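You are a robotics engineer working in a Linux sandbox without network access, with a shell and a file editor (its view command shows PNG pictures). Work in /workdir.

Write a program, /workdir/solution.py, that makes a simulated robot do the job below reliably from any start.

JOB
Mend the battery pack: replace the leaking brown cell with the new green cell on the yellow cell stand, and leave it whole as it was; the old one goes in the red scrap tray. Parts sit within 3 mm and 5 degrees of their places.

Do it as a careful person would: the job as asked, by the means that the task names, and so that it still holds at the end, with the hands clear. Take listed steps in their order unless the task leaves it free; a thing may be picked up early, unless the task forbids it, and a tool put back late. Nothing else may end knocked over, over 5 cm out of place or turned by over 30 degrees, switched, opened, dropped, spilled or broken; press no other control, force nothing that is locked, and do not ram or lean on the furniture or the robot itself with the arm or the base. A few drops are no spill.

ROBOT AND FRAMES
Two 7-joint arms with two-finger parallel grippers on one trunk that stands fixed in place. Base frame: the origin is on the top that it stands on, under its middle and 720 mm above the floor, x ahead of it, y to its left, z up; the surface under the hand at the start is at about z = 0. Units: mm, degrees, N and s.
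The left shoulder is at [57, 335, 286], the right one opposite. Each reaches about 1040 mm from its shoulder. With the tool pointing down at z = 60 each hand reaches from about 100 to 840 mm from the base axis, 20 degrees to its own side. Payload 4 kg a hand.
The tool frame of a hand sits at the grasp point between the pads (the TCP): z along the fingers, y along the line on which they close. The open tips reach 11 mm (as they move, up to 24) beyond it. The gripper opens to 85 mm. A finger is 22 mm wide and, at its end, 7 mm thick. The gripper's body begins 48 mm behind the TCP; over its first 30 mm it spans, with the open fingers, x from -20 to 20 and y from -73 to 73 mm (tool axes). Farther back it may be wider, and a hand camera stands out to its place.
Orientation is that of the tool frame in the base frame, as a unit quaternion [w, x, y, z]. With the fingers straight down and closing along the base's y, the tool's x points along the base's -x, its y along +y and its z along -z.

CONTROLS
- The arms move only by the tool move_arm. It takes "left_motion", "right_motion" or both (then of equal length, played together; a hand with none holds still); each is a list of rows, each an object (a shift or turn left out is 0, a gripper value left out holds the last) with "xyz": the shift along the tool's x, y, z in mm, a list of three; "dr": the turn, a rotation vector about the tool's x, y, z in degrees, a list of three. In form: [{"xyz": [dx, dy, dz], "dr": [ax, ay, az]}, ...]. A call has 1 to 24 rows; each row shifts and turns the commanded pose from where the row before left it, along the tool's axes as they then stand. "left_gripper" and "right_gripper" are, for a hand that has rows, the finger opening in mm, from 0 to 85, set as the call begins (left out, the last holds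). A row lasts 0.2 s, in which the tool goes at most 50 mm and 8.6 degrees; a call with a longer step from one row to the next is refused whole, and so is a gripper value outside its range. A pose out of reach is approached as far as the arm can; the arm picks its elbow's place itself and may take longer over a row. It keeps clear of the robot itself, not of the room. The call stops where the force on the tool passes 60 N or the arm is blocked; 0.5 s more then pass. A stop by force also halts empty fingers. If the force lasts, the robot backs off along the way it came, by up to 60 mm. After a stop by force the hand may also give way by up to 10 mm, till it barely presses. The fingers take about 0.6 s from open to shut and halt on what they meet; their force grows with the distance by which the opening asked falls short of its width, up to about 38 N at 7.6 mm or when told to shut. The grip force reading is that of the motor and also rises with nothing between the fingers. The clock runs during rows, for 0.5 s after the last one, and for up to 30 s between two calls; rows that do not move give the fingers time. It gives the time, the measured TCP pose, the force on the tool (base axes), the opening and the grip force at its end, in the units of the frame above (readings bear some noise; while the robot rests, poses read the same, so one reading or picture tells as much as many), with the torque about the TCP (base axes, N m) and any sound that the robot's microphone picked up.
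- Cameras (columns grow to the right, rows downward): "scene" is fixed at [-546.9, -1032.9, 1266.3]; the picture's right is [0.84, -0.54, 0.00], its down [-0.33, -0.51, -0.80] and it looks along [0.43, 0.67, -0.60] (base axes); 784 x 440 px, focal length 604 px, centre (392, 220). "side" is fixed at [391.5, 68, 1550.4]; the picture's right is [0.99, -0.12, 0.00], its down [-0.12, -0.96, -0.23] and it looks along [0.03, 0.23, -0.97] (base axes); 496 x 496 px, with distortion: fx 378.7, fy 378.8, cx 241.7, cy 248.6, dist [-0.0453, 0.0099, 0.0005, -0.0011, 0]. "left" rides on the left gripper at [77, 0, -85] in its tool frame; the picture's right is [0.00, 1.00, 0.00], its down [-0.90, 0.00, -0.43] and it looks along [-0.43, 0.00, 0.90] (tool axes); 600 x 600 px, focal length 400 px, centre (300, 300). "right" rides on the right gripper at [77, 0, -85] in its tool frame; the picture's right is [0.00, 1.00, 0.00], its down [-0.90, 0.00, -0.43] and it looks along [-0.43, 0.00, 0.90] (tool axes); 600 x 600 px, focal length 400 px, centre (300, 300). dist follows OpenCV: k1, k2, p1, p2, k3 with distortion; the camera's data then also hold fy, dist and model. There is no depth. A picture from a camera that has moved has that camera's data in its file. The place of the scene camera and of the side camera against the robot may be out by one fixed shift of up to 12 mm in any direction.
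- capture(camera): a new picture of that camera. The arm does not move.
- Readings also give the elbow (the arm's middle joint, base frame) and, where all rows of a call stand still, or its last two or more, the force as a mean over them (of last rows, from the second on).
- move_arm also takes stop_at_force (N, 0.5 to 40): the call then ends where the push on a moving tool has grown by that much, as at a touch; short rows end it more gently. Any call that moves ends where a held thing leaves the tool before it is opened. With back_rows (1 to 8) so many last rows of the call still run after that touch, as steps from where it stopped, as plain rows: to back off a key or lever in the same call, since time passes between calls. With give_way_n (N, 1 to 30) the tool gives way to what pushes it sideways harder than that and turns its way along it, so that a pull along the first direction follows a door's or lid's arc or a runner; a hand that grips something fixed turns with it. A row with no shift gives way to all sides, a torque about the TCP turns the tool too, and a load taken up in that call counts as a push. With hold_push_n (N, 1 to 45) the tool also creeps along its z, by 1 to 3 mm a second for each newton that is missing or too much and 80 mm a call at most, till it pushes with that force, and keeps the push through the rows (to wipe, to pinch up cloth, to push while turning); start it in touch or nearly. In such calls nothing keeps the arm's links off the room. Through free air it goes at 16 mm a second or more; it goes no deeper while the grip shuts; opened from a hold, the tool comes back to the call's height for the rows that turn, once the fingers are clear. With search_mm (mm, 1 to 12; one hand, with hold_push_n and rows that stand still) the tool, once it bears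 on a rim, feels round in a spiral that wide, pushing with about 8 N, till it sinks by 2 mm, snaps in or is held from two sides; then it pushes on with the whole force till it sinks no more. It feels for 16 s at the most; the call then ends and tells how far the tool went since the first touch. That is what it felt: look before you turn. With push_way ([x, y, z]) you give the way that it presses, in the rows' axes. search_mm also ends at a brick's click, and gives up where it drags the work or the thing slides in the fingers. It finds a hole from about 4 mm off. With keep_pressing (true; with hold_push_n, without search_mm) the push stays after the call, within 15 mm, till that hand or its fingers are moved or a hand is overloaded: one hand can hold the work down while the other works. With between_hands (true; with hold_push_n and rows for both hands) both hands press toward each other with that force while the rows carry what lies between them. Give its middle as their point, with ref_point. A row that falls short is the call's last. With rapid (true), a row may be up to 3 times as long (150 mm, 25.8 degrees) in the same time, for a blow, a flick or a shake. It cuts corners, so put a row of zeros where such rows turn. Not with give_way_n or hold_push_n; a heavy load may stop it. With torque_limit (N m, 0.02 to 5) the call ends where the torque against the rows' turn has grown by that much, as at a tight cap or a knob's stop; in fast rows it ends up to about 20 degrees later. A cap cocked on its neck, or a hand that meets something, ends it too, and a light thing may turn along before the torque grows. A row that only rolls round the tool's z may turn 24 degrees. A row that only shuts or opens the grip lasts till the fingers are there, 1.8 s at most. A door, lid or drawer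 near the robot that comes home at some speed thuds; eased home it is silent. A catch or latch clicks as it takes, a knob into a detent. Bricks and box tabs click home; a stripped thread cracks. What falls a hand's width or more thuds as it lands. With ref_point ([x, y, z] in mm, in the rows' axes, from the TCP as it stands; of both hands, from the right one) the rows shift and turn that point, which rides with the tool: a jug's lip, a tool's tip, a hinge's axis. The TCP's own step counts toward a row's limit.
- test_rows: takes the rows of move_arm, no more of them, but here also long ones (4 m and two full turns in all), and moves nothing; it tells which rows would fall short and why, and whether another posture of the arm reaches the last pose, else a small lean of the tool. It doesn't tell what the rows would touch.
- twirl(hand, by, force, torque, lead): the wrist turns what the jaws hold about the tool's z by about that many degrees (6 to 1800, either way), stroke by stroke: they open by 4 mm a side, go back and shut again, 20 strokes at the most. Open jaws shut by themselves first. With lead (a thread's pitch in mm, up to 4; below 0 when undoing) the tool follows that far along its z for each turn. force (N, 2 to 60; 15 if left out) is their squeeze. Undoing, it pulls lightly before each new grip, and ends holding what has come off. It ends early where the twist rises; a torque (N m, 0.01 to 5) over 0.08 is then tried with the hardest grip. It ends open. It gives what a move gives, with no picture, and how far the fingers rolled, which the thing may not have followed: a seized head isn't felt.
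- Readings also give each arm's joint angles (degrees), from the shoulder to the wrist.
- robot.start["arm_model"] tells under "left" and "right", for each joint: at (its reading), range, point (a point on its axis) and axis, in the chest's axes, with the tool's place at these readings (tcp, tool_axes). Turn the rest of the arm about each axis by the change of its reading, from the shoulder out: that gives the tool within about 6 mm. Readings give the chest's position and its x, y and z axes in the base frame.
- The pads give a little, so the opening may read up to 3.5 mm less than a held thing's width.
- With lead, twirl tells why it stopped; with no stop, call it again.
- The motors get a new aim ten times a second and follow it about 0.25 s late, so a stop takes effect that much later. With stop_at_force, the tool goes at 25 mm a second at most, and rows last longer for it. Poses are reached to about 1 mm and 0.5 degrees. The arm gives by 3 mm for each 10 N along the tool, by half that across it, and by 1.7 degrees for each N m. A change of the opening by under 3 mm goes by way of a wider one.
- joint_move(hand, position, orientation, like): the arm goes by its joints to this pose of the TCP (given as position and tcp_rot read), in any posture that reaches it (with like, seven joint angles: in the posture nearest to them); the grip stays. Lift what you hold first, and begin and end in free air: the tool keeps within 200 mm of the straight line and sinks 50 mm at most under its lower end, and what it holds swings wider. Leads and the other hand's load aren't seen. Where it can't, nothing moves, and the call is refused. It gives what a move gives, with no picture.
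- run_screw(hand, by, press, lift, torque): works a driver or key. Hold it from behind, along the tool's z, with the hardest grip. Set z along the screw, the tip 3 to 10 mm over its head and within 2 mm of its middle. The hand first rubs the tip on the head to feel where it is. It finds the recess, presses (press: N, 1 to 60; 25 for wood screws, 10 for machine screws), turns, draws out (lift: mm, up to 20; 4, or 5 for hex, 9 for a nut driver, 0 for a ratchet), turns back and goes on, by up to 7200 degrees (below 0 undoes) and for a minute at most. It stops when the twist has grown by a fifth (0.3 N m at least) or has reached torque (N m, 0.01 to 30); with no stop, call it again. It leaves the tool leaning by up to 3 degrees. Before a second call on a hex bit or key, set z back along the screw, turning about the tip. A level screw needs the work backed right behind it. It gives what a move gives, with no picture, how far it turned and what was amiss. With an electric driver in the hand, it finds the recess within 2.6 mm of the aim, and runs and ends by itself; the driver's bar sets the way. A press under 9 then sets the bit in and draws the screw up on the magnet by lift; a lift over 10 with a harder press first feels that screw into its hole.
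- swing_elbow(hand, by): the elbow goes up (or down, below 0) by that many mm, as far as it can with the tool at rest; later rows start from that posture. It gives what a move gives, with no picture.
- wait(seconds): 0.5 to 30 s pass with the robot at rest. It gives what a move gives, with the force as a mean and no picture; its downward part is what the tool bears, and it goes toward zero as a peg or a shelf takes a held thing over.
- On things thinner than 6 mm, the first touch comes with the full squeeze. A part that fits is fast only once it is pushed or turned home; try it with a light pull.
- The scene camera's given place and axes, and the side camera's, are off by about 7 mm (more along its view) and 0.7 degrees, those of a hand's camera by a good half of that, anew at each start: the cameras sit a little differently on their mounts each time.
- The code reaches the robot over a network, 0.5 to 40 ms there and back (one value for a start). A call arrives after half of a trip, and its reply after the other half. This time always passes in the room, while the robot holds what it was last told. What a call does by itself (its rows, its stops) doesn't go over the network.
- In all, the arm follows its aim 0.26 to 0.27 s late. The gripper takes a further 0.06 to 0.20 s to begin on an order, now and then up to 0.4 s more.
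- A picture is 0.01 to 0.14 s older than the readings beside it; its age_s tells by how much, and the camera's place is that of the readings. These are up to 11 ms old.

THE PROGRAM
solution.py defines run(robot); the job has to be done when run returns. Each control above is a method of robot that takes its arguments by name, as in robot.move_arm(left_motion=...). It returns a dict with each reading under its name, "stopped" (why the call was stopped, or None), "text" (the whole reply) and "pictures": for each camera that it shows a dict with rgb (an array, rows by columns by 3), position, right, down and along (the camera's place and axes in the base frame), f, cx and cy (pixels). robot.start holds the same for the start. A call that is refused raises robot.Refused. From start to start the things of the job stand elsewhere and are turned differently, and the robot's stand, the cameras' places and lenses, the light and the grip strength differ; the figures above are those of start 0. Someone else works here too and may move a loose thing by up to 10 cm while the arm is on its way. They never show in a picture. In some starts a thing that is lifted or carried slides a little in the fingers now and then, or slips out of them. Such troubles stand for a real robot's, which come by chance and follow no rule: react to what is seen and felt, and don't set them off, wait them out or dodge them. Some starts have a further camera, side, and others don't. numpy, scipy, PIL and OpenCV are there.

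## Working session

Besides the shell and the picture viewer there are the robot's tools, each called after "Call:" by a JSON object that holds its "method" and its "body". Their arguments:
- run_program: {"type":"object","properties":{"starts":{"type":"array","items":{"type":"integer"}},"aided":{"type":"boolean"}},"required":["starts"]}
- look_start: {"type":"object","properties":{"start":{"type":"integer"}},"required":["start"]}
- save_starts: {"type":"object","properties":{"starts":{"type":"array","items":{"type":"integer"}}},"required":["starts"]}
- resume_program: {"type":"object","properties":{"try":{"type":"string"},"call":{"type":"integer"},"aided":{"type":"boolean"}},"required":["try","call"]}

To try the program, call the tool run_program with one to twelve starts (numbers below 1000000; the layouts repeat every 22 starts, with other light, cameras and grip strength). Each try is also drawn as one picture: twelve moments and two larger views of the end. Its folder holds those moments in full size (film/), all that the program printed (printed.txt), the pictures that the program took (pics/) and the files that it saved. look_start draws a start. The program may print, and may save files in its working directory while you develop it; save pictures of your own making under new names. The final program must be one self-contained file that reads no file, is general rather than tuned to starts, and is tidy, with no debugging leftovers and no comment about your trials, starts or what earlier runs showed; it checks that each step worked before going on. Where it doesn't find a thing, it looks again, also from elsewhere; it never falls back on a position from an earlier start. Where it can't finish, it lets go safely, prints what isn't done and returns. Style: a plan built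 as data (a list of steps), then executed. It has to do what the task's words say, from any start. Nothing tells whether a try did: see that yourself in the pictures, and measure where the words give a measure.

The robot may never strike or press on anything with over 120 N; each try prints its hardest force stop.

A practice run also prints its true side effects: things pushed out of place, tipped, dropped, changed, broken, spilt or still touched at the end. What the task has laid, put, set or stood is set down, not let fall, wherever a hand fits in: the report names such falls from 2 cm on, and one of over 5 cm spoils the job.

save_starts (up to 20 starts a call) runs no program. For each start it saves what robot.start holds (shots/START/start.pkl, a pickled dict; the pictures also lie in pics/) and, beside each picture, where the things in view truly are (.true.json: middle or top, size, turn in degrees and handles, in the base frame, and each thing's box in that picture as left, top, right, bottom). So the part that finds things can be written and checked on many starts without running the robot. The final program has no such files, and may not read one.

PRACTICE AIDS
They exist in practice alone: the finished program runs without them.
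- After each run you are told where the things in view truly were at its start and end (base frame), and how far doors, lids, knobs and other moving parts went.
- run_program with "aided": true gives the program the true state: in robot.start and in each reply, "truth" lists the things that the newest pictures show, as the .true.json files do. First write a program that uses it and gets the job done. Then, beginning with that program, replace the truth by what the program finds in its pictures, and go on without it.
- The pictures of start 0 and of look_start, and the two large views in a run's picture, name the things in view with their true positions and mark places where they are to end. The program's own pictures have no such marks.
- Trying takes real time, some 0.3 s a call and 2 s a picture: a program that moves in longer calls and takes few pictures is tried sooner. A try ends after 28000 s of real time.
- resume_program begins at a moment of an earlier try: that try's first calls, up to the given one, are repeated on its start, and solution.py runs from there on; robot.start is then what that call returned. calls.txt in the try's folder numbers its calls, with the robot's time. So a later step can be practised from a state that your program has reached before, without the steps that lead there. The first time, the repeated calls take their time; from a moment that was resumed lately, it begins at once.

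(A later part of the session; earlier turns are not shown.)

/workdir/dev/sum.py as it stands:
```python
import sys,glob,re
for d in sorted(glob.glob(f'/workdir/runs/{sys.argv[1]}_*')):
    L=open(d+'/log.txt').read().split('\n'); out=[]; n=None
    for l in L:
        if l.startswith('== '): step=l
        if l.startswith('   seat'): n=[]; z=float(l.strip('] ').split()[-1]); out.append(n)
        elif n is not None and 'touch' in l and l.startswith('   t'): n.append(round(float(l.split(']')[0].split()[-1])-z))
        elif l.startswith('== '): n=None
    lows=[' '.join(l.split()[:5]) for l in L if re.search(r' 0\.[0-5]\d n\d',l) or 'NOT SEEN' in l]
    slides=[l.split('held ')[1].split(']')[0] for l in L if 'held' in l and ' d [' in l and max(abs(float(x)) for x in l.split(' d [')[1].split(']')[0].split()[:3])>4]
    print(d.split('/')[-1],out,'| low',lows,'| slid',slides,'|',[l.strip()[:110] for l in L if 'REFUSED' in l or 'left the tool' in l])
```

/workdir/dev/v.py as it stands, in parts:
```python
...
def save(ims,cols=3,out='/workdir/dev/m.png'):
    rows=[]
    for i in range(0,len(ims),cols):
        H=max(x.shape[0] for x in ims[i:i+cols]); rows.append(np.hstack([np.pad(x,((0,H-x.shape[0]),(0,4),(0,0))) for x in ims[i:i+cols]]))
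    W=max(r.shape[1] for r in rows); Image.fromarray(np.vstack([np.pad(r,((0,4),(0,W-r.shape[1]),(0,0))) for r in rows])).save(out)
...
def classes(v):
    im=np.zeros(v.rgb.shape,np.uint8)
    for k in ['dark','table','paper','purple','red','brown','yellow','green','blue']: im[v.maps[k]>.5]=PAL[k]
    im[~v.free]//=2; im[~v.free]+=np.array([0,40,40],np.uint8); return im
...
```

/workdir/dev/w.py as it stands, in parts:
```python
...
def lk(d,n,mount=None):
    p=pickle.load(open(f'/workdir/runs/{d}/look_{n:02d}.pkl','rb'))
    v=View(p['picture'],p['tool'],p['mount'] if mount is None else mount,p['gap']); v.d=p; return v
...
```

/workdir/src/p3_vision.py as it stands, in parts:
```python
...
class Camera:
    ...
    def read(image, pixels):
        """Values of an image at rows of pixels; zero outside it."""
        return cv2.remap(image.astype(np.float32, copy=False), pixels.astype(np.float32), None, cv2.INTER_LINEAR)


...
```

Call:
{"method": "run_program", "body": {"starts": [44,45,46,47,49,51,55,56,60,61], "aided": true}}

```text
start 44: the program ran to its end; ended at 319 s after 174 calls; force stops 0; side effects: none; picture: runs/025_start44/film.png
truly, at the start (base frame, mm): battery pack case middle [150.0, 48.0, 39.0], turned -106.0 degrees; green cell middle [248.0, 41.0, 33.0], turned -26.0 degrees; pack cover middle [155.0, 65.0, 61.0], turned -106.0 degrees; red scrap tray top [60.0, -170.0, 3.0], turned -90.0 degrees; leaflet middle [393.0, 160.0, 133.0], turned -93.0 degrees; yellow cell stand middle [180.0, -125.0, 10.0], turned -90.0 degrees
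truly, at the end (base frame, mm): battery pack case middle [148.0, 48.0, 39.0], turned -106.0 degrees; green cell middle [147.0, 42.0, 37.0], turned 43.0 degrees; pack cover middle [153.0, 65.0, 61.0], turned -106.0 degrees; leaking brown cell middle [52.0, -190.0, 12.0], turned -41.0 degrees; red scrap tray top [60.0, -170.0, 3.0], turned -90.0 degrees; alcohol bottle cap middle [280.0, -660.0, 117.0], turned 90.0 degrees; parts washing cup middle [320.0, -560.0, 25.0], turned 90.0 degrees; cleaning alcohol bottle middle [280.0, -660.0, 58.0], turned 90.0 degrees; dusting brush middle [148.0, -515.0, 4.0], turned 10.0 degrees; blackened fuse middle [150.0, -400.0, 3.0], turned 100.0 degrees
truly, parts that move: spares drawer slides from 0 (shut) to 280 (open) mm: 0 at the start, 0 to 0 on the way, 0 at the end; tool drawer slides from 0 (shut) to 280 (open) mm: 0 at the start, 0 to 0 on the way, 0 at the end
The pack is mended.

start 45: the program ran to its end; ended at 325 s after 186 calls; force stops 0; side effects: none; picture: runs/025_start45/film.png
truly, at the start (base frame, mm): battery pack case middle [126.0, 15.0, 39.0], turned -111.0 degrees; green cell middle [242.0, -5.0, 33.0], turned 158.0 degrees; pack cover middle [132.0, 31.0, 61.0], turned -111.0 degrees; red scrap tray top [60.0, -170.0, 3.0], turned -90.0 degrees; leaflet middle [396.0, 69.0, 133.0], turned -88.0 degrees
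truly, at the end (base frame, mm): battery pack case middle [125.0, 16.0, 39.0], turned -111.0 degrees; green cell middle [123.0, 10.0, 37.0], turned -146.0 degrees; pack cover middle [132.0, 32.0, 61.0], turned -111.0 degrees; leaking brown cell middle [52.0, -185.0, 12.0], turned 142.0 degrees; red scrap tray top [60.0, -170.0, 3.0], turned -90.0 degrees; alcohol bottle cap middle [280.0, -660.0, 117.0], turned 90.0 degrees; parts washing cup middle [320.0, -560.0, 25.0], turned 90.0 degrees; cleaning alcohol bottle middle [280.0, -660.0, 58.0], turned 90.0 degrees; dusting brush middle [148.0, -515.0, 4.0], turned 10.0 degrees; blackened fuse middle [150.0, -400.0, 3.0], turned 100.0 degrees
truly, parts that move: spares drawer slides from 0 (shut) to 280 (open) mm: 0 at the start, 0 to 0 on the way, 0 at the end
The pack is mended.

start 46: the program ran to its end; ended at 572 s after 295 calls; force stops 0; side effects: none; picture: runs/025_start46/film.png
truly, at the start (base frame, mm): battery pack case middle [171.0, 113.0, 39.0], turned -45.0 degrees; green cell middle [285.0, -137.0, 9.0], turned -153.0 degrees; pack cover middle [159.0, 125.0, 61.0], turned -45.0 degrees; red scrap tray top [60.0, -170.0, 3.0], turned -90.0 degrees; leaflet middle [401.0, 191.0, 133.0], turned -95.0 degrees; yellow cell stand middle [233.0, -94.0, 10.0], turned -61.0 degrees; soldering station plug middle [774.0, 500.0, 20.0], turned 90.0 degrees; soldering station cord middle [818.0, 516.0, 38.0]
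truly, at the end (base frame, mm): battery pack case middle [171.0, 113.0, 39.0], turned -45.0 degrees; green cell middle [175.0, 109.0, 37.0], turned 34.0 degrees; pack cover middle [195.0, -201.0, 21.0], turned 110.0 degrees; red scrap tray top [60.0, -170.0, 3.0], turned -90.0 degrees; alcohol bottle cap middle [280.0, -660.0, 117.0], turned 90.0 degrees; parts washing cup middle [320.0, -560.0, 25.0], turned 90.0 degrees; cleaning alcohol bottle middle [280.0, -660.0, 58.0], turned 90.0 degrees; dusting brush middle [148.0, -515.0, 4.0], turned 10.0 degrees; blackened fuse middle [150.0, -400.0, 3.0], turned 100.0 degrees
truly, parts that move: spares drawer slides from 0 (shut) to 280 (open) mm: 0 at the start, 0 to 0 on the way, 0 at the end; tool drawer slides from 0 (shut) to 280 (open) mm: 0 at the start, 0 to 0 on the way, 0 at the end
fit the cover: the right arm has lost the cover
fit the cover: the cover is not where it was
fit the cover: the cover is not where it was
fit the cover: the cover is not where it was
fit the cover: the cover is not where it was
fit the cover: the cover is not where it was
Not done: fit the cover; press the cover home and try it; take the hands away

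start 47: the program ran to its end; ended at 316 s after 182 calls; force stops 0; side effects: none; picture: runs/025_start47/film.png
truly, at the start (base frame, mm): battery pack case middle [175.0, 170.0, 39.0], turned -88.0 degrees; green cell middle [209.0, -7.0, 33.0], turned -6.0 degrees; pack cover middle [174.0, 187.0, 61.0], turned -88.0 degrees; red scrap tray top [60.0, -170.0, 3.0], turned -90.0 degrees; leaflet middle [401.0, 99.0, 133.0], turned -90.0 degrees; yellow cell stand middle [180.0, -125.0, 10.0], turned -90.0 degrees; soldering station switch middle [764.0, 669.0, 47.0], slid to 0.0 (shut 0.0, open 8.0)
truly, at the end (base frame, mm): battery pack case middle [175.0, 170.0, 39.0], turned -89.0 degrees; pack cover middle [174.0, 187.0, 61.0], turned -89.0 degrees; leaking brown cell middle [54.0, -185.0, 12.0], turned -40.0 degrees; red scrap tray top [60.0, -170.0, 3.0], turned -90.0 degrees; alcohol bottle cap middle [280.0, -660.0, 117.0], turned 90.0 degrees; parts washing cup middle [320.0, -560.0, 25.0], turned 90.0 degrees; cleaning alcohol bottle middle [280.0, -660.0, 58.0], turned 90.0 degrees; dusting brush middle [148.0, -515.0, 4.0], turned 10.0 degrees; blackened fuse middle [150.0, -400.0, 3.0], turned 100.0 degrees
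truly, parts that move: soldering station switch slides from 0 (shut) to 8 (open) mm: 0 at the start, 0 to 0 on the way, 0 at the end; spares drawer slides from 0 (shut) to 280 (open) mm: 0 at the start, 0 to 0 on the way, 0 at the end; tool drawer slides from 0 (shut) to 280 (open) mm: 0 at the start, 0 to 0 on the way, 0 at the end
The pack is mended.

start 49: the program ran to its end; ended at 319 s after 178 calls; force stops 0; side effects: none; picture: runs/025_start49/film.png
truly, at the start (base frame, mm): battery pack case middle [121.0, 44.0, 39.0], turned -88.0 degrees; green cell middle [153.0, -203.0, 33.0], turned -57.0 degrees; pack cover middle [121.0, 61.0, 61.0], turned -88.0 degrees; red scrap tray top [60.0, -170.0, 3.0], turned -90.0 degrees; leaflet middle [393.0, 188.0, 133.0], turned -78.0 degrees; yellow cell stand middle [180.0, -125.0, 10.0], turned -90.0 degrees
truly, at the end (base frame, mm): battery pack case middle [121.0, 44.0, 39.0], turned -88.0 degrees; green cell middle [122.0, 38.0, 37.0], turned -40.0 degrees; pack cover middle [121.0, 61.0, 61.0], turned -89.0 degrees; leaking brown cell middle [53.0, -186.0, 12.0], turned 139.0 degrees; red scrap tray top [60.0, -170.0, 3.0], turned -90.0 degrees; alcohol bottle cap middle [280.0, -660.0, 117.0], turned 90.0 degrees; parts washing cup middle [320.0, -560.0, 25.0], turned 90.0 degrees; cleaning alcohol bottle middle [280.0, -660.0, 58.0], turned 90.0 degrees; dusting brush middle [148.0, -515.0, 4.0], turned 10.0 degrees; blackened fuse middle [150.0, -400.0, 3.0], turned 100.0 degrees
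truly, parts that move: spares drawer slides from 0 (shut) to 280 (open) mm: 0 at the start, 0 to 0 on the way, 0 at the end; tool drawer slides from 0 (shut) to 280 (open) mm: 0 at the start, 0 to 0 on the way, 0 at the end
The pack is mended.

start 51: the program ran to its end; ended at 326 s after 178 calls; force stops 0; side effects: none; picture: runs/025_start51/film.png
truly, at the start (base frame, mm): battery pack case middle [187.0, 126.0, 39.0], turned -97.0 degrees; green cell middle [202.0, -196.0, 33.0], turned -131.0 degrees; pack cover middle [189.0, 143.0, 61.0], turned -97.0 degrees; red scrap tray top [60.0, -170.0, 3.0], turned -90.0 degrees; leaflet middle [363.0, 210.0, 133.0], turned -86.0 degrees; yellow cell stand middle [180.0, -125.0, 10.0], turned -90.0 degrees
truly, at the end (base frame, mm): battery pack case middle [186.0, 126.0, 39.0], turned -97.0 degrees; pack cover middle [188.0, 143.0, 61.0], turned -97.0 degrees; leaking brown cell middle [55.0, -190.0, 12.0], turned -38.0 degrees; red scrap tray top [60.0, -170.0, 3.0], turned -90.0 degrees; alcohol bottle cap middle [280.0, -660.0, 117.0], turned 90.0 degrees; parts washing cup middle [320.0, -560.0, 25.0], turned 90.0 degrees; cleaning alcohol bottle middle [280.0, -660.0, 58.0], turned 90.0 degrees; dusting brush middle [148.0, -515.0, 4.0], turned 10.0 degrees; blackened fuse middle [150.0, -400.0, 3.0], turned 100.0 degrees
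truly, parts that move: spares drawer slides from 0 (shut) to 280 (open) mm: 0 at the start, 0 to 0 on the way, 0 at the end
The pack is mended.

start 55: the program ran to its end; ended at 316 s after 175 calls; force stops 0; side effects: none; picture: runs/025_start55/film.png
truly, at the start (base frame, mm): battery pack case middle [198.0, 41.0, 39.0], turned -99.0 degrees; green cell middle [100.0, 148.0, 33.0], turned 27.0 degrees; pack cover middle [201.0, 58.0, 61.0], turned -99.0 degrees; red scrap tray top [60.0, -170.0, 3.0], turned -90.0 degrees; leaflet middle [391.0, 116.0, 133.0], turned -80.0 degrees; yellow cell stand middle [180.0, -125.0, 10.0], turned -90.0 degrees
truly, at the end (base frame, mm): battery pack case middle [198.0, 41.0, 39.0], turned -99.0 degrees; green cell middle [197.0, 35.0, 37.0], turned 100.0 degrees; pack cover middle [201.0, 58.0, 61.0], turned -99.0 degrees; leaking brown cell middle [50.0, -181.0, 12.0], turned 143.0 degrees; red scrap tray top [60.0, -170.0, 3.0], turned -90.0 degrees; alcohol bottle cap middle [280.0, -660.0, 117.0], turned 90.0 degrees; parts washing cup middle [320.0, -560.0, 25.0], turned 90.0 degrees; cleaning alcohol bottle middle [280.0, -660.0, 58.0], turned 90.0 degrees; dusting brush middle [148.0, -515.0, 4.0], turned 10.0 degrees; blackened fuse middle [150.0, -400.0, 3.0], turned 100.0 degrees
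truly, parts that move: spares drawer slides from 0 (shut) to 280 (open) mm: 0 at the start, 0 to 0 on the way, 0 at the end; tool drawer slides from 0 (shut) to 280 (open) mm: 0 at the start, 0 to 0 on the way, 0 at the end
The pack is mended.

start 56: the program ran to its end; ended at 309 s after 148 calls; force stops 0; side effects: none; picture: runs/025_start56/film.png
truly, at the start (base frame, mm): battery pack case middle [150.0, 110.0, 39.0], turned -73.0 degrees; green cell middle [103.0, -68.0, 9.0], turned -108.0 degrees; pack cover middle [145.0, 127.0, 61.0], turned -73.0 degrees; red scrap tray top [60.0, -170.0, 3.0], turned -90.0 degrees; leaflet middle [325.0, 128.0, 133.0], turned -90.0 degrees; yellow cell stand middle [157.0, -112.0, 10.0], turned -111.0 degrees; soldering station plug middle [774.0, 500.0, 20.0], turned 90.0 degrees
truly, at the end (base frame, mm): battery pack case middle [151.0, 110.0, 39.0], turned -73.0 degrees; green cell middle [132.0, 171.0, 37.0], turned -73.0 degrees; green cell middle [139.0, 149.0, 37.0], turned -73.0 degrees; green cell middle [146.0, 127.0, 37.0], turned -73.0 degrees; green cell middle [339.0, -299.0, 33.0], turned 117.0 degrees; green cell middle [159.0, 83.0, 37.0], turned -73.0 degrees; blue contact board middle [40.0, 149.0, 7.0], turned -60.0 degrees; pack cover middle [315.0, -199.0, 31.0], turned 0.0 degrees; leaking brown cell middle [50.0, -183.0, 12.0], turned -38.0 degrees; red scrap tray top [59.0, -171.0, 3.0], turned -90.0 degrees; alcohol bottle cap middle [280.0, -660.0, 117.0], turned 90.0 degrees; parts washing cup middle [320.0, -560.0, 25.0], turned 90.0 degrees; cleaning alcohol bottle middle [280.0, -660.0, 58.0], turned 90.0 degrees; dusting brush middle [148.0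, -515.0, 4.0], turned 10.0 degrees; blackened fuse middle [150.0, -400.0, 3.0], turned 100.0 degrees
truly, parts that move: spares drawer slides from 0 (shut) to 280 (open) mm: 0 at the start, 0 to 0 on the way, 0 at the end; tool drawer slides from 0 (shut) to 280 (open) mm: 0 at the start, 0 to 0 on the way, 0 at the end
fit the new cell: no grasp takes the new cell to its place
fit the new cell: no grasp takes the new cell to its place
fit the new cell: no grasp takes the new cell to its place
fit the new cell: no grasp takes the new cell to its place
fit the new cell: no grasp takes the new cell to its place
fit the new cell: no grasp takes the new cell to its place
Not done: fit the new cell; fit the contact board; fit the cover; press the cover home and try it; take the hands away

start 60: the program ran to its end; ended at 314 s after 182 calls; force stops 0; side effects: none; picture: runs/025_start60/film.png
truly, at the start (base frame, mm): battery pack case middle [101.0, 159.0, 39.0], turned -175.0 degrees; green cell middle [234.0, 111.0, 33.0], turned -27.0 degrees; pack cover middle [118.0, 160.0, 61.0], turned -175.0 degrees; red scrap tray top [60.0, -170.0, 3.0], turned -90.0 degrees; leaflet middle [402.0, 185.0, 133.0], turned -87.0 degrees; yellow cell stand middle [180.0, -125.0, 10.0], turned -90.0 degrees; soldering station switch middle [764.0, 669.0, 47.0], slid to 0.0 (shut 0.0, open 8.0); soldering station plug middle [774.0, 500.0, 20.0], turned 90.0 degrees; soldering station cord middle [818.0, 515.0, 38.0]; soldering station middle [788.0, 635.0, 12.0], turned 180.0 degrees; soldering heat dial middle [808.0, 667.0, 48.0], turned to 0.0 degrees (shut 0.0, open 120.0)
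truly, at the end (base frame, mm): battery pack case middle [159.0, 75.0, 39.0], turned -125.0 degrees; green cell middle [156.0, 71.0, 37.0], turned 59.0 degrees; pack cover middle [169.0, 90.0, 61.0], turned -125.0 degrees; leaking brown cell middle [55.0, -192.0, 12.0], turned -40.0 degrees; red scrap tray top [60.0, -170.0, 3.0], turned -90.0 degrees; alcohol bottle cap middle [280.0, -660.0, 117.0], turned 90.0 degrees; parts washing cup middle [320.0, -560.0, 25.0], turned 90.0 degrees; cleaning alcohol bottle middle [280.0, -660.0, 58.0], turned 90.0 degrees; dusting brush middle [148.0, -515.0, 4.0], turned 10.0 degrees; blackened fuse middle [150.0, -400.0, 3.0], turned 100.0 degrees
truly, parts that move: soldering station switch slides from 0 (shut) to 8 (open) mm: 0 at the start, 0 to 0 on the way, 0 at the end; soldering heat dial turns from 0 (shut) to 120 (open) degrees: 0 at the start, 0 to 0 on the way, 0 at the end; spares drawer slides from 0 (shut) to 280 (open) mm: 0 at the start, 0 to 0 on the way, 0 at the end
The pack is mended.

start 61: the program ran to its end; ended at 417 s after 222 calls; force stops 0; side effects: none; picture: runs/025_start61/film.png
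truly, at the start (base frame, mm): battery pack case middle [127.0, 157.0, 39.0], turned -109.0 degrees; green cell middle [160.0, 3.0, 33.0], turned -153.0 degrees; pack cover middle [132.0, 174.0, 61.0], turned -109.0 degrees; red scrap tray top [60.0, -170.0, 3.0], turned -90.0 degrees; leaflet middle [351.0, 135.0, 133.0], turned -85.0 degrees; yellow cell stand middle [180.0, -125.0, 10.0], turned -90.0 degrees
truly, at the end (base frame, mm): battery pack case middle [127.0, 159.0, 39.0], turned -109.0 degrees; green cell middle [125.0, 153.0, 37.0], turned -76.0 degrees; pack cover middle [133.0, 175.0, 61.0], turned -109.0 degrees; leaking brown cell middle [50.0, -180.0, 12.0], turned 142.0 degrees; red scrap tray top [60.0, -170.0, 3.0], turned -90.0 degrees; alcohol bottle cap middle [280.0, -660.0, 117.0], turned 90.0 degrees; parts washing cup middle [320.0, -560.0, 25.0], turned 90.0 degrees; cleaning alcohol bottle middle [280.0, -660.0, 58.0], turned 90.0 degrees; dusting brush middle [148.0, -515.0, 4.0], turned 10.0 degrees; blackened fuse middle [150.0, -400.0, 3.0], turned 100.0 degrees
truly, parts that move: spares drawer slides from 0 (shut) to 280 (open) mm: 0 at the start, 0 to 0 on the way, 0 at the end; tool drawer slides from 0 (shut) to 280 (open) mm: 0 at the start, 0 to 0 on the way, 0 at the end
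take the cover off: the fingers met something on their way to the cover
The pack is mended.
```

```bash
cd /workdir && python dev/sum.py 025; echo ---46; sed -n '/== fit the cover/,$p' runs/025_start46/log.txt | head -24 | cut -c1-200; echo ---60; sed -n '1,/== take the contact/p' runs/025_start60/log.txt | cut -c1-150;  echo ---61; sed -n '/== take the cover/,/== take the contact/p' runs/025_start61/log.txt | cut -c1-150; echo ---56;  sed -n '/== fit the new/,$p' runs/025_start56/log.txt | head -14| cut -c1-150
```

```text
025_start44 [[1], [2], [1]] | low ['#1 new cell NOT SEEN'] | slid [] | []
025_start45 [[25, 0], [1], [41, 40, 0]] | low ['#1 new cell 0.58 n22', '#7 new cell 0.59 n23', '#21 held new cell 0.47'] | slid [] | []
025_start46 [[0], [1]] | low ['#29 cover NOT SEEN', '#30 cover NOT SEEN', '#31 cover NOT SEEN', '#32 cover NOT SEEN', '#33 cover 0.46 n51 [', '#34 cover NOT SEEN', '#35 cover NOT SEEN', '#36 cover NOT SEEN', '#37 cover NOT SEEN', '#38 cover NOT SEEN', '#39 cover NOT SEEN', '#40 cover NOT SEEN', '#41 cover NOT SEEN', '#42 cover 0.50 n92 [', '#43 cover NOT SEEN', '#44 cover NOT SEEN', '#45 cover NOT SEEN', '#46 cover NOT SEEN', '#47 cover NOT SEEN', '#48 cover NOT SEEN', '#49 cover NOT SEEN', '#50 cover NOT SEEN', '#51 cover 0.49 n89 [', '#52 cover NOT SEEN', '#53 cover NOT SEEN', '#54 cover NOT SEEN', '#55 cover NOT SEEN', '#56 cover NOT SEEN', '#57 cover NOT SEEN', '#58 cover NOT SEEN', '#59 cover NOT SEEN', '#60 cover 0.49 n90 [', '#61 cover NOT SEEN', '#62 cover NOT SEEN', '#63 cover NOT SEEN', '#64 cover NOT SEEN', '#65 cover NOT SEEN', '#66 cover NOT SEEN', '#67 cover NOT SEEN', '#68 cover NOT SEEN', '#69 cover 0.48 n89 [', '#70 cover NOT SEEN'] | slid ['cover 0.60 n336 d [-1.2 -0.3  4.9  0.1  0.4 -0.2'] | ['t338 c171 right [ 253.6 -169.6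  177. ] F[-1.1  0.4 -0.2] gap 0.0 stopped (right hand): the held thing left the']
025_start47 [[0], [1], [0]] | low ['#16 held old cell 0.57'] | slid ['new cell 0.83 n91 d [-0.5  0.3 11.4 -0.4 -0.1 -0. ', 'cover 0.95 n553 d [-0.4  0.   4.8  0.3  0.1  0.3'] | []
025_start49 [[0], [1], [46, 4]] | low [] | slid [] | []
025_start51 [[1], [2], [1]] | low [] | slid [] | []
025_start55 [[0], [0], [0]] | low ['#1 new cell NOT SEEN', '#16 held old cell 0.54'] | slid [] | []
025_start56 [] | low ['#21 new cell 0.53 n47'] | slid [] | []
025_start60 [[1], [2], [8, 2]] | low ['#1 new cell 0.55 n23'] | slid [] | []
025_start61 [[0], [1], [41, 40, 42, 0]] | low [] | slid [] | []
---46
== fit the cover t318 c161
  #28 cover 0.65 n354 [ 390.5 -224.1   31. ] err [ 0.5 -0.1  0. ] yaw 29.9/30.0 tilt 0.0/0
   grasp right cover gap 42.0 tcp [ 390.6 -224.8   57.1] lean 0 F[ 0.  -0.1  0.1]
   t338 c171 right [ 253.6 -169.6  177. ] F[-1.1  0.4 -0.2] gap 0.0 stopped (right hand): the held thing left the tool; the commanded pose is now the measured one
fit the cover: the right arm has lost the cover
  #29 cover NOT SEEN
  #30 cover NOT SEEN
  #31 cover NOT SEEN
  #32 cover NOT SEEN
  #33 cover 0.46 n51 [ 203.3 -198.5   31. ] err [ 8.3  2.5 10. ] yaw 110.2/110.0 tilt 0.0/90
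== fit the cover t367 c184
  #34 cover NOT SEEN
fit the cover: the cover is not where it was
  #35 cover NOT SEEN
  #36 cover NOT SEEN
  #37 cover NOT SEEN
  #38 cover NOT SEEN
  #39 cover NOT SEEN
  #40 cover NOT SEEN
  #41 cover NOT SEEN
  #42 cover 0.50 n92 [ 200.1 -192.8   31. ] err [ 5.1  8.2 10. ] yaw 109.8/110.0 tilt 0.0/90
== fit the cover t409 c208
  #43 cover NOT SEEN
fit the cover: the cover is not where it was
---60
== raise the hands t0 c0
== find the things on the bench t4 c4
  #1 leaflet 1.00 n230 [410.7 187.9 130.8] err [ 8.7  2.9 -2.2] yaw 3.6/-87.0 tilt 28.8/0
  #1 pack 0.86 n343 [103.1 159.7  39. ] err [2.1 0.7 0. ] yaw -175.1/-175.0 tilt 0.0/0
  #1 tray 1.00 n125 [  63.5 -171.9    3. ] err [ 3.5 -1.9  0. ] yaw 90.1/-90.0 tilt 0.0/None
  #1 stand 1.00 n59 [ 184.2 -125.1   10. ] err [ 4.2 -0.1  0. ] yaw -0.1/-90.0 tilt 0.0/0
  #1 new cell 0.55 n23 [234.3 111.1  32.5] err [ 0.3  0.1 -0.5] yaw 16.5/-27.0 tilt 0.0/0
== calibrate the hand camera t12 c9
  #3 pack 0.90 n568 [103.  158.9  39. ] err [ 2.  -0.1  0. ] yaw -175.1/-175.0 tilt 0.0/0
  #4 pack 0.84 n560 [101.6 159.3  39. ] err [0.6 0.3 0. ] yaw -175.0/-175.0 tilt 0.0/0
  #5 pack 0.96 n693 [102.1 157.8  39. ] err [ 1.1 -1.2  0. ] yaw -174.9/-175.0 tilt 0.0/0
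  #6 pack 0.99 n605 [ 99.5 158.1  39. ] err [-1.5 -0.9  0. ] yaw -175.1/-175.0 tilt 0.0/0
  #7 pack 0.82 n487 [ 99.9 156.2  39. ] err [-1.1 -2.8  0. ] yaw -175.2/-175.0 tilt 0.0/0
  #7 leaflet 0.90 n209 [409.1 185.9 130.8] err [ 7.1  0.9 -2.2] yaw 3.2/-87.0 tilt 28.8/0
  #7 tray 1.00 n126 [  58.8 -170.5    3. ] err [-1.2 -0.5  0. ] yaw 89.8/-90.0 tilt 0.0/None
  #7 stand 1.00 n59 [ 180.1 -126.2   10. ] err [ 0.1 -1.2  0. ] yaw -0.4/-90.0 tilt 0.0/0
  #7 new cell 0.61 n25 [233.  110.7  32.5] err [-1.  -0.3 -0.5] yaw 9.8/-27.0 tilt 0.0/0
  mount right [-1.9, 1.38, -5.7, 0.27, 0.09, 0.32] [100.5 158.2  39. ] err [-0.5 -0.8  0. ] yaw -175.4/-175.0 tilt 0.0/0
== look at the new cell t31 c20
  #8 new cell 1.00 n90 [233.6 110.   32.5] err [-0.4 -1.  -0.5] yaw 10.5/-27.0 tilt 0.0/0
== take the cover off t34 c22
  #9 pack 0.99 n588 [100.  158.7  39. ] err [-1.  -0.3  0. ] yaw -175.4/-175.0 tilt 0.0/0
  #10 pack 0.92 n557 [104.7 158.3  39. ] err [ 3.7 -0.7  0. ] yaw -175.6/-175.0 tilt 0.0/0
   grasp left cover gap 41.9 tcp [142.2 162.3  89. ] lean 24 F[ 0.1 -0.1 -0. ]
   t72 c39 right [ 22.7 151.4  49.9] F[0.1 0.2 1.4] gap 0.0 touch
   t77 c41 left [141.9 162.4 100.9] F[-0.5 -0.3 -0.3] gap 41.9  heard: pop
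   weight 0.61
  #11 held cover 0.93 n573 d [  4.   -0.    0.3  -0.6 -19.    0.6] [ 345.2 -171.4   70.5] err [1.2 0.6 0.5] yaw -150.7/-150.0 tilt 18.9/19
   t110 c56 left [ 363.8 -161.3   56.6] F[ 0.6  0.4 -0.1] gap 41.9 touch
  mount left [0.96, -4.95, 8.63, -0.02, -0.02, -0.07] [100.  158.7  39. ] err [-61.   83.7   0. ] yaw -175.4/-125.0 tilt 0.0/0
== take the contact board off t121 c63
---61
== take the cover off t35 c23
  #9 pack 0.93 n668 [126.4 156.8  39. ] err [-0.6 -0.2  0. ] yaw -109.0/-109.0 tilt 0.0/0
  #10 pack 0.97 n534 [123.1 154.3  39. ] err [-3.9 -2.7  0. ] yaw -108.5/-109.0 tilt 0.0/0
   t68 c40 left [129.6 169.4 102.2] F[-0.3  0.5 -0.9] gap 66.4 touch
take the cover off: the fingers met something on their way to the cover
== take the cover off t80 c43
  #11 pack 0.93 n655 [126.6 156.6  39. ] err [-0.4 -0.4  0. ] yaw -108.9/-109.0 tilt 0.0/0
  #12 pack 0.98 n531 [126.4 156.1  39. ] err [-0.6 -0.9  0. ] yaw -108.8/-109.0 tilt 0.0/0
   grasp left cover gap 42.0 tcp [136.9 186.5  89.8] lean 24 F[-0.  -0.3  0.2]
   t141 c69 right [105.5  78.   48.8] F[ 0.  -0.3  1.9] gap 0.0 touch
   t145 c71 left [137.6 187.4 100.9] F[-0.7  0.7 -1.5] gap 42.0  heard: pop
   weight 0.51
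  #13 held cover 0.63 n311 d [-0.2  0.4 -0.6  0.1  0.2 -0.2] [ 315.3 -224.5   76. ] err [0.3 0.5 0. ] yaw 30.2/30.0 tilt 0.4/0
   t181 c88 left [ 302.8 -232.6   59.7] F[0.  0.5 0.2] gap 42.0 touch
== take the contact board off t193 c94
---56
== fit the new cell t202 c104
  #18 new cell 0.72 n96 [103.4 -67.8   9. ] err [ 0.4  0.2 -0. ] yaw -18.1/-108.0 tilt 90.0/90
  #19 new cell 1.00 n130 [103.5 -67.7   9. ] err [ 0.5  0.3 -0. ] yaw -17.5/-108.0 tilt 90.0/90
   grasp right new cell gap 18.3 tcp [125.8 -74.6  28. ] lean 35 F[ 0.  -0.   0.3]
  #20 held new cell 0.94 n100 d [ 1.   0.2 -0.7  0.1 -0.2 -0.2] [ 340.9 -300.4   77.1] err [ 0.9 -0.4  0.1] yaw -179.8/117.0 tilt 0.4/180
   t243 c122 right [ 358.1 -299.5   56.6] F[-0.3  0.   1.2] gap 18.3 touch
  #21 new cell 0.53 n47 [ 339.3 -299.2   32.5] err [ 0.3 -0.2 -0.5] yaw 18.5/117.0 tilt 0.0/180
fit the new cell: no grasp takes the new cell to its place
== fit the new cell t259 c128
  #22 new cell 1.00 n50 [ 339.6 -299.4   32.5] err [ 0.6 -0.4 -0.5] yaw -161.7/117.0 tilt 180.0/180
fit the new cell: no grasp takes the new cell to its place
== fit the new cell t267 c132
  #23 new cell 0.84 n42 [ 339.7 -298.9   32.5] err [ 0.7  0.1 -0.5] yaw -164.4/117.0 tilt 180.0/180
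fit the new cell: no grasp takes the new cell to its place
```

```bash
cd /workdir && ls runs/025_start60/film runs/025_start60/pics | tr '\n' ' ' | cut -c1-900; echo; sed -n 36,60p runs/025_start60/calls.txt | tr '\n' ';'; cat > dev/t.py <<'E'
exec(open('/workdir/dev/w.py').read())
v=lk('025_start56',18); w=lk('023_start34',18); u=lk('025_start46',30)
save([x.rgb.astype(np.uint8) for x in (v,w,u)]+[classes(x) for x in (v,w,u)],3)
E
python dev/t.py
```

```text
runs/025_start60/film: 00_0s.png 01_18s.png 02_40s.png 03_57s.png 04_74s.png 05_101s.png 06_121s.png 07_154s.png 08_187s.png 09_223s.png 10_279s.png 11_314s.png  runs/025_start60/pics: 000_left.json 000_left.png 000_right.json 000_right.png 000_scene.json 000_scene.png 000_side.json 000_side.png 008_right.json 008_right.png 011_right.json 011_right.png 014_right.json 014_right.png 017_right.json 017_right.png 020_right.json 020_right.png 023_right.json 023_right.png 025_right.json 025_right.png 027_right.json 027_right.png 031_right.json 031_right.png 046_left.json 046_left.png 070_left.json 070_left.png 089_right.json 089_right.png 093_right.json 093_right.png 101_right.json 101_right.png 111_right.json 111_right.png 115_right.json 115_right.png 125_right.json 125_right.png 135_right.json 135_right.png 139_right.json 139_right.png 143_right.json 143_right.png 150_right.json 150_right.pn

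36 63.2 s move_arm;37 67.0 s move_arm;38 68.4 s move_arm;39 72.5 s move_arm;40 73.6 s move_arm;41 76.8 s move_arm;42 78.3 s move_arm;43 81.4 s move_arm;44 83.6 s move_arm;45 86.2 s joint_move;46 88.8 s joint_move;47 90.8 s joint_move;48 92.8 s joint_move;49 94.7 s joint_move;50 98.8 s joint_move;51 100.5 s joint_move;52 102.4 s joint_move;53 102.4 s capture;54 104.8 s move_arm;55 107.1 s move_arm;56 109.7 s move_arm;57 110.6 s move_arm;58 112.2 s move_arm;59 113.5 s joint_move;60 114.7 s joint_move;
```

View /workdir/dev/m.png

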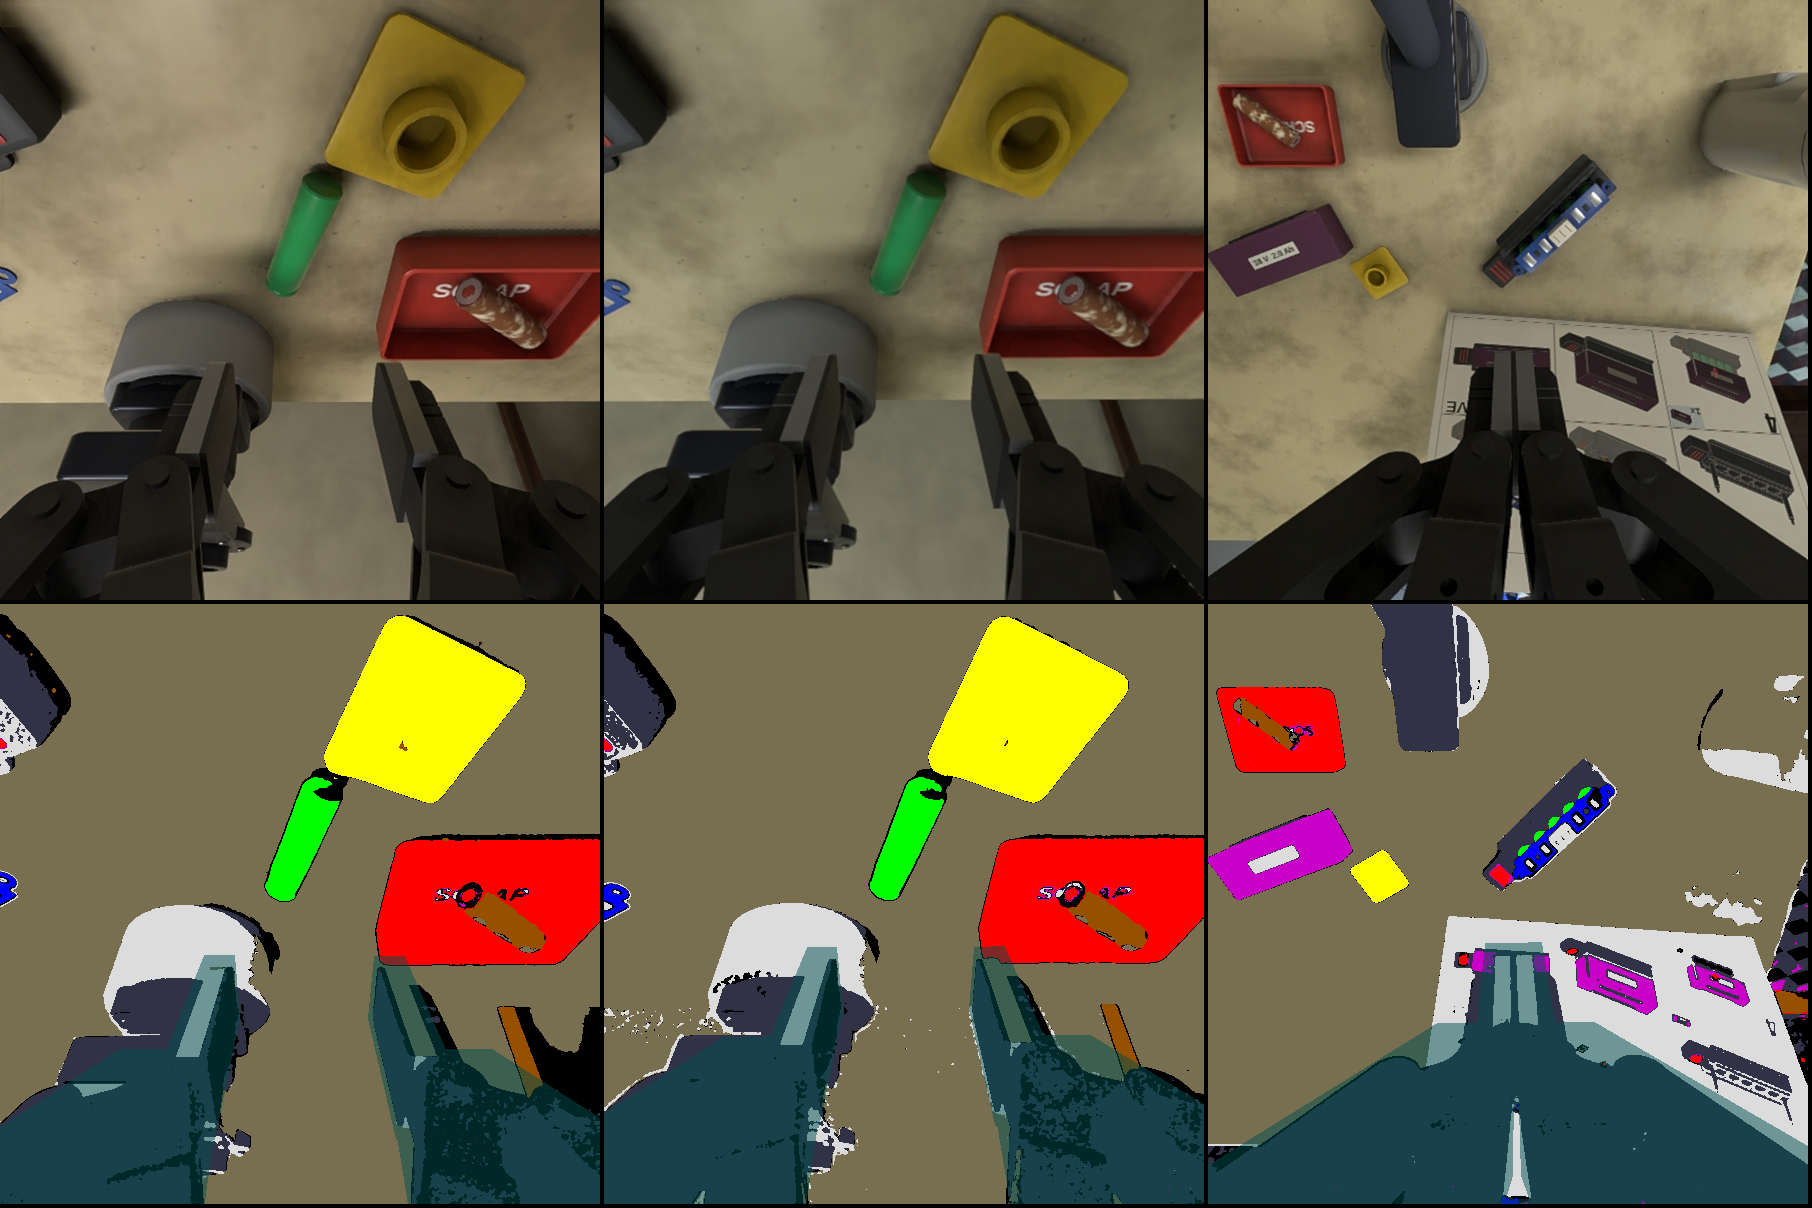

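View /workdir/runs/025_start60/film.png

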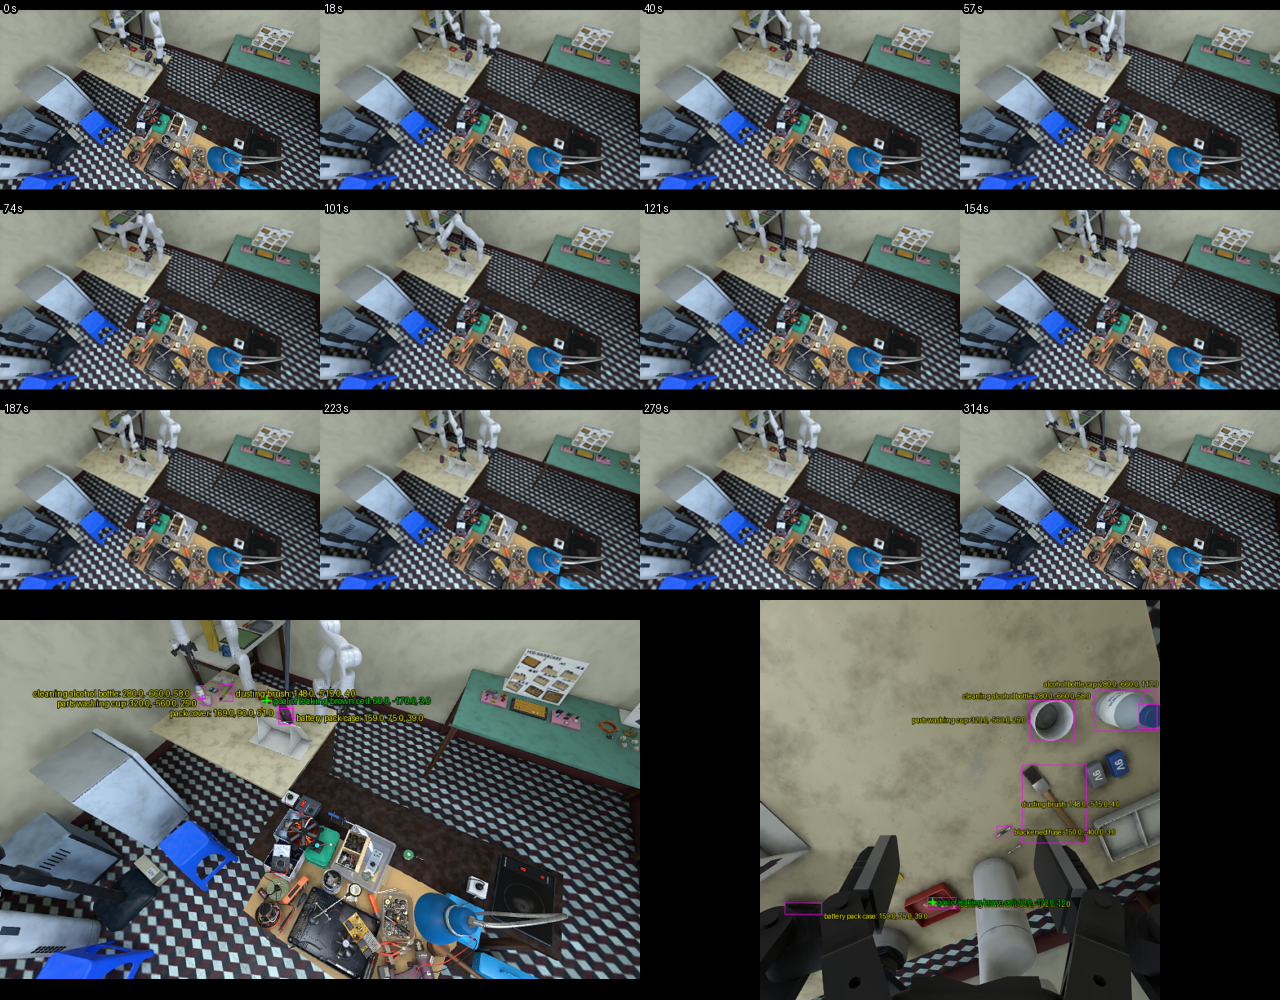

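```bash
cd /workdir; ls; ls dev src runs | head -120; wc -l src/*.py solution.py
```

```text
dev
pics
runs
shots
solution.py
src
start0
dev:
bias.py
build.sh
cov.pkl
dbg.py
dims.py
e1.py
e10.py
e2.py
e3.py
e4.py
e5.py
e6.py
e7.py
e8.py
e9.py
ed.py
f1.txt
f2.txt
fake.py
geo.py
kin0.py
lib0.py
m.png
m0.png
m1.png
mont.py
montage.py
mounts.pkl
old
rt.py
sm.py
sum.py
t.py
tr.py
v.py
w.py
x1.py
x2.py
x3.py
x4.py

runs:
003_start0
004_start0
005_start20
006_start19
007_start19
008_start19
009_start19
010_start19
011_start19
012_start19
013_start19
014_start19
015_start5
016_start0
017_start0
018_start0
019_start1
019_start3
019_start4
019_start5
019_start7
019_start8
020_start0
021_start12
021_start2
022_start1
022_start4
022_start7
022_start8
023_start24
023_start28
023_start31
023_start32
023_start34
023_start35
023_start36
023_start38
024_start34
025_start44
025_start45
025_start46
025_start47
025_start49
025_start51
025_start55
025_start56
025_start60
025_start61

src:
p0_head.py
p1_geo.py
p2_things.py
p3_vision.py
p4_motion.py
p5_job.py
    28 src/p0_head.py
   196 src/p1_geo.py
   116 src/p2_things.py
   240 src/p3_vision.py
   354 src/p4_motion.py
   633 src/p5_job.py
  1648 solution.py
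  3215 total
```

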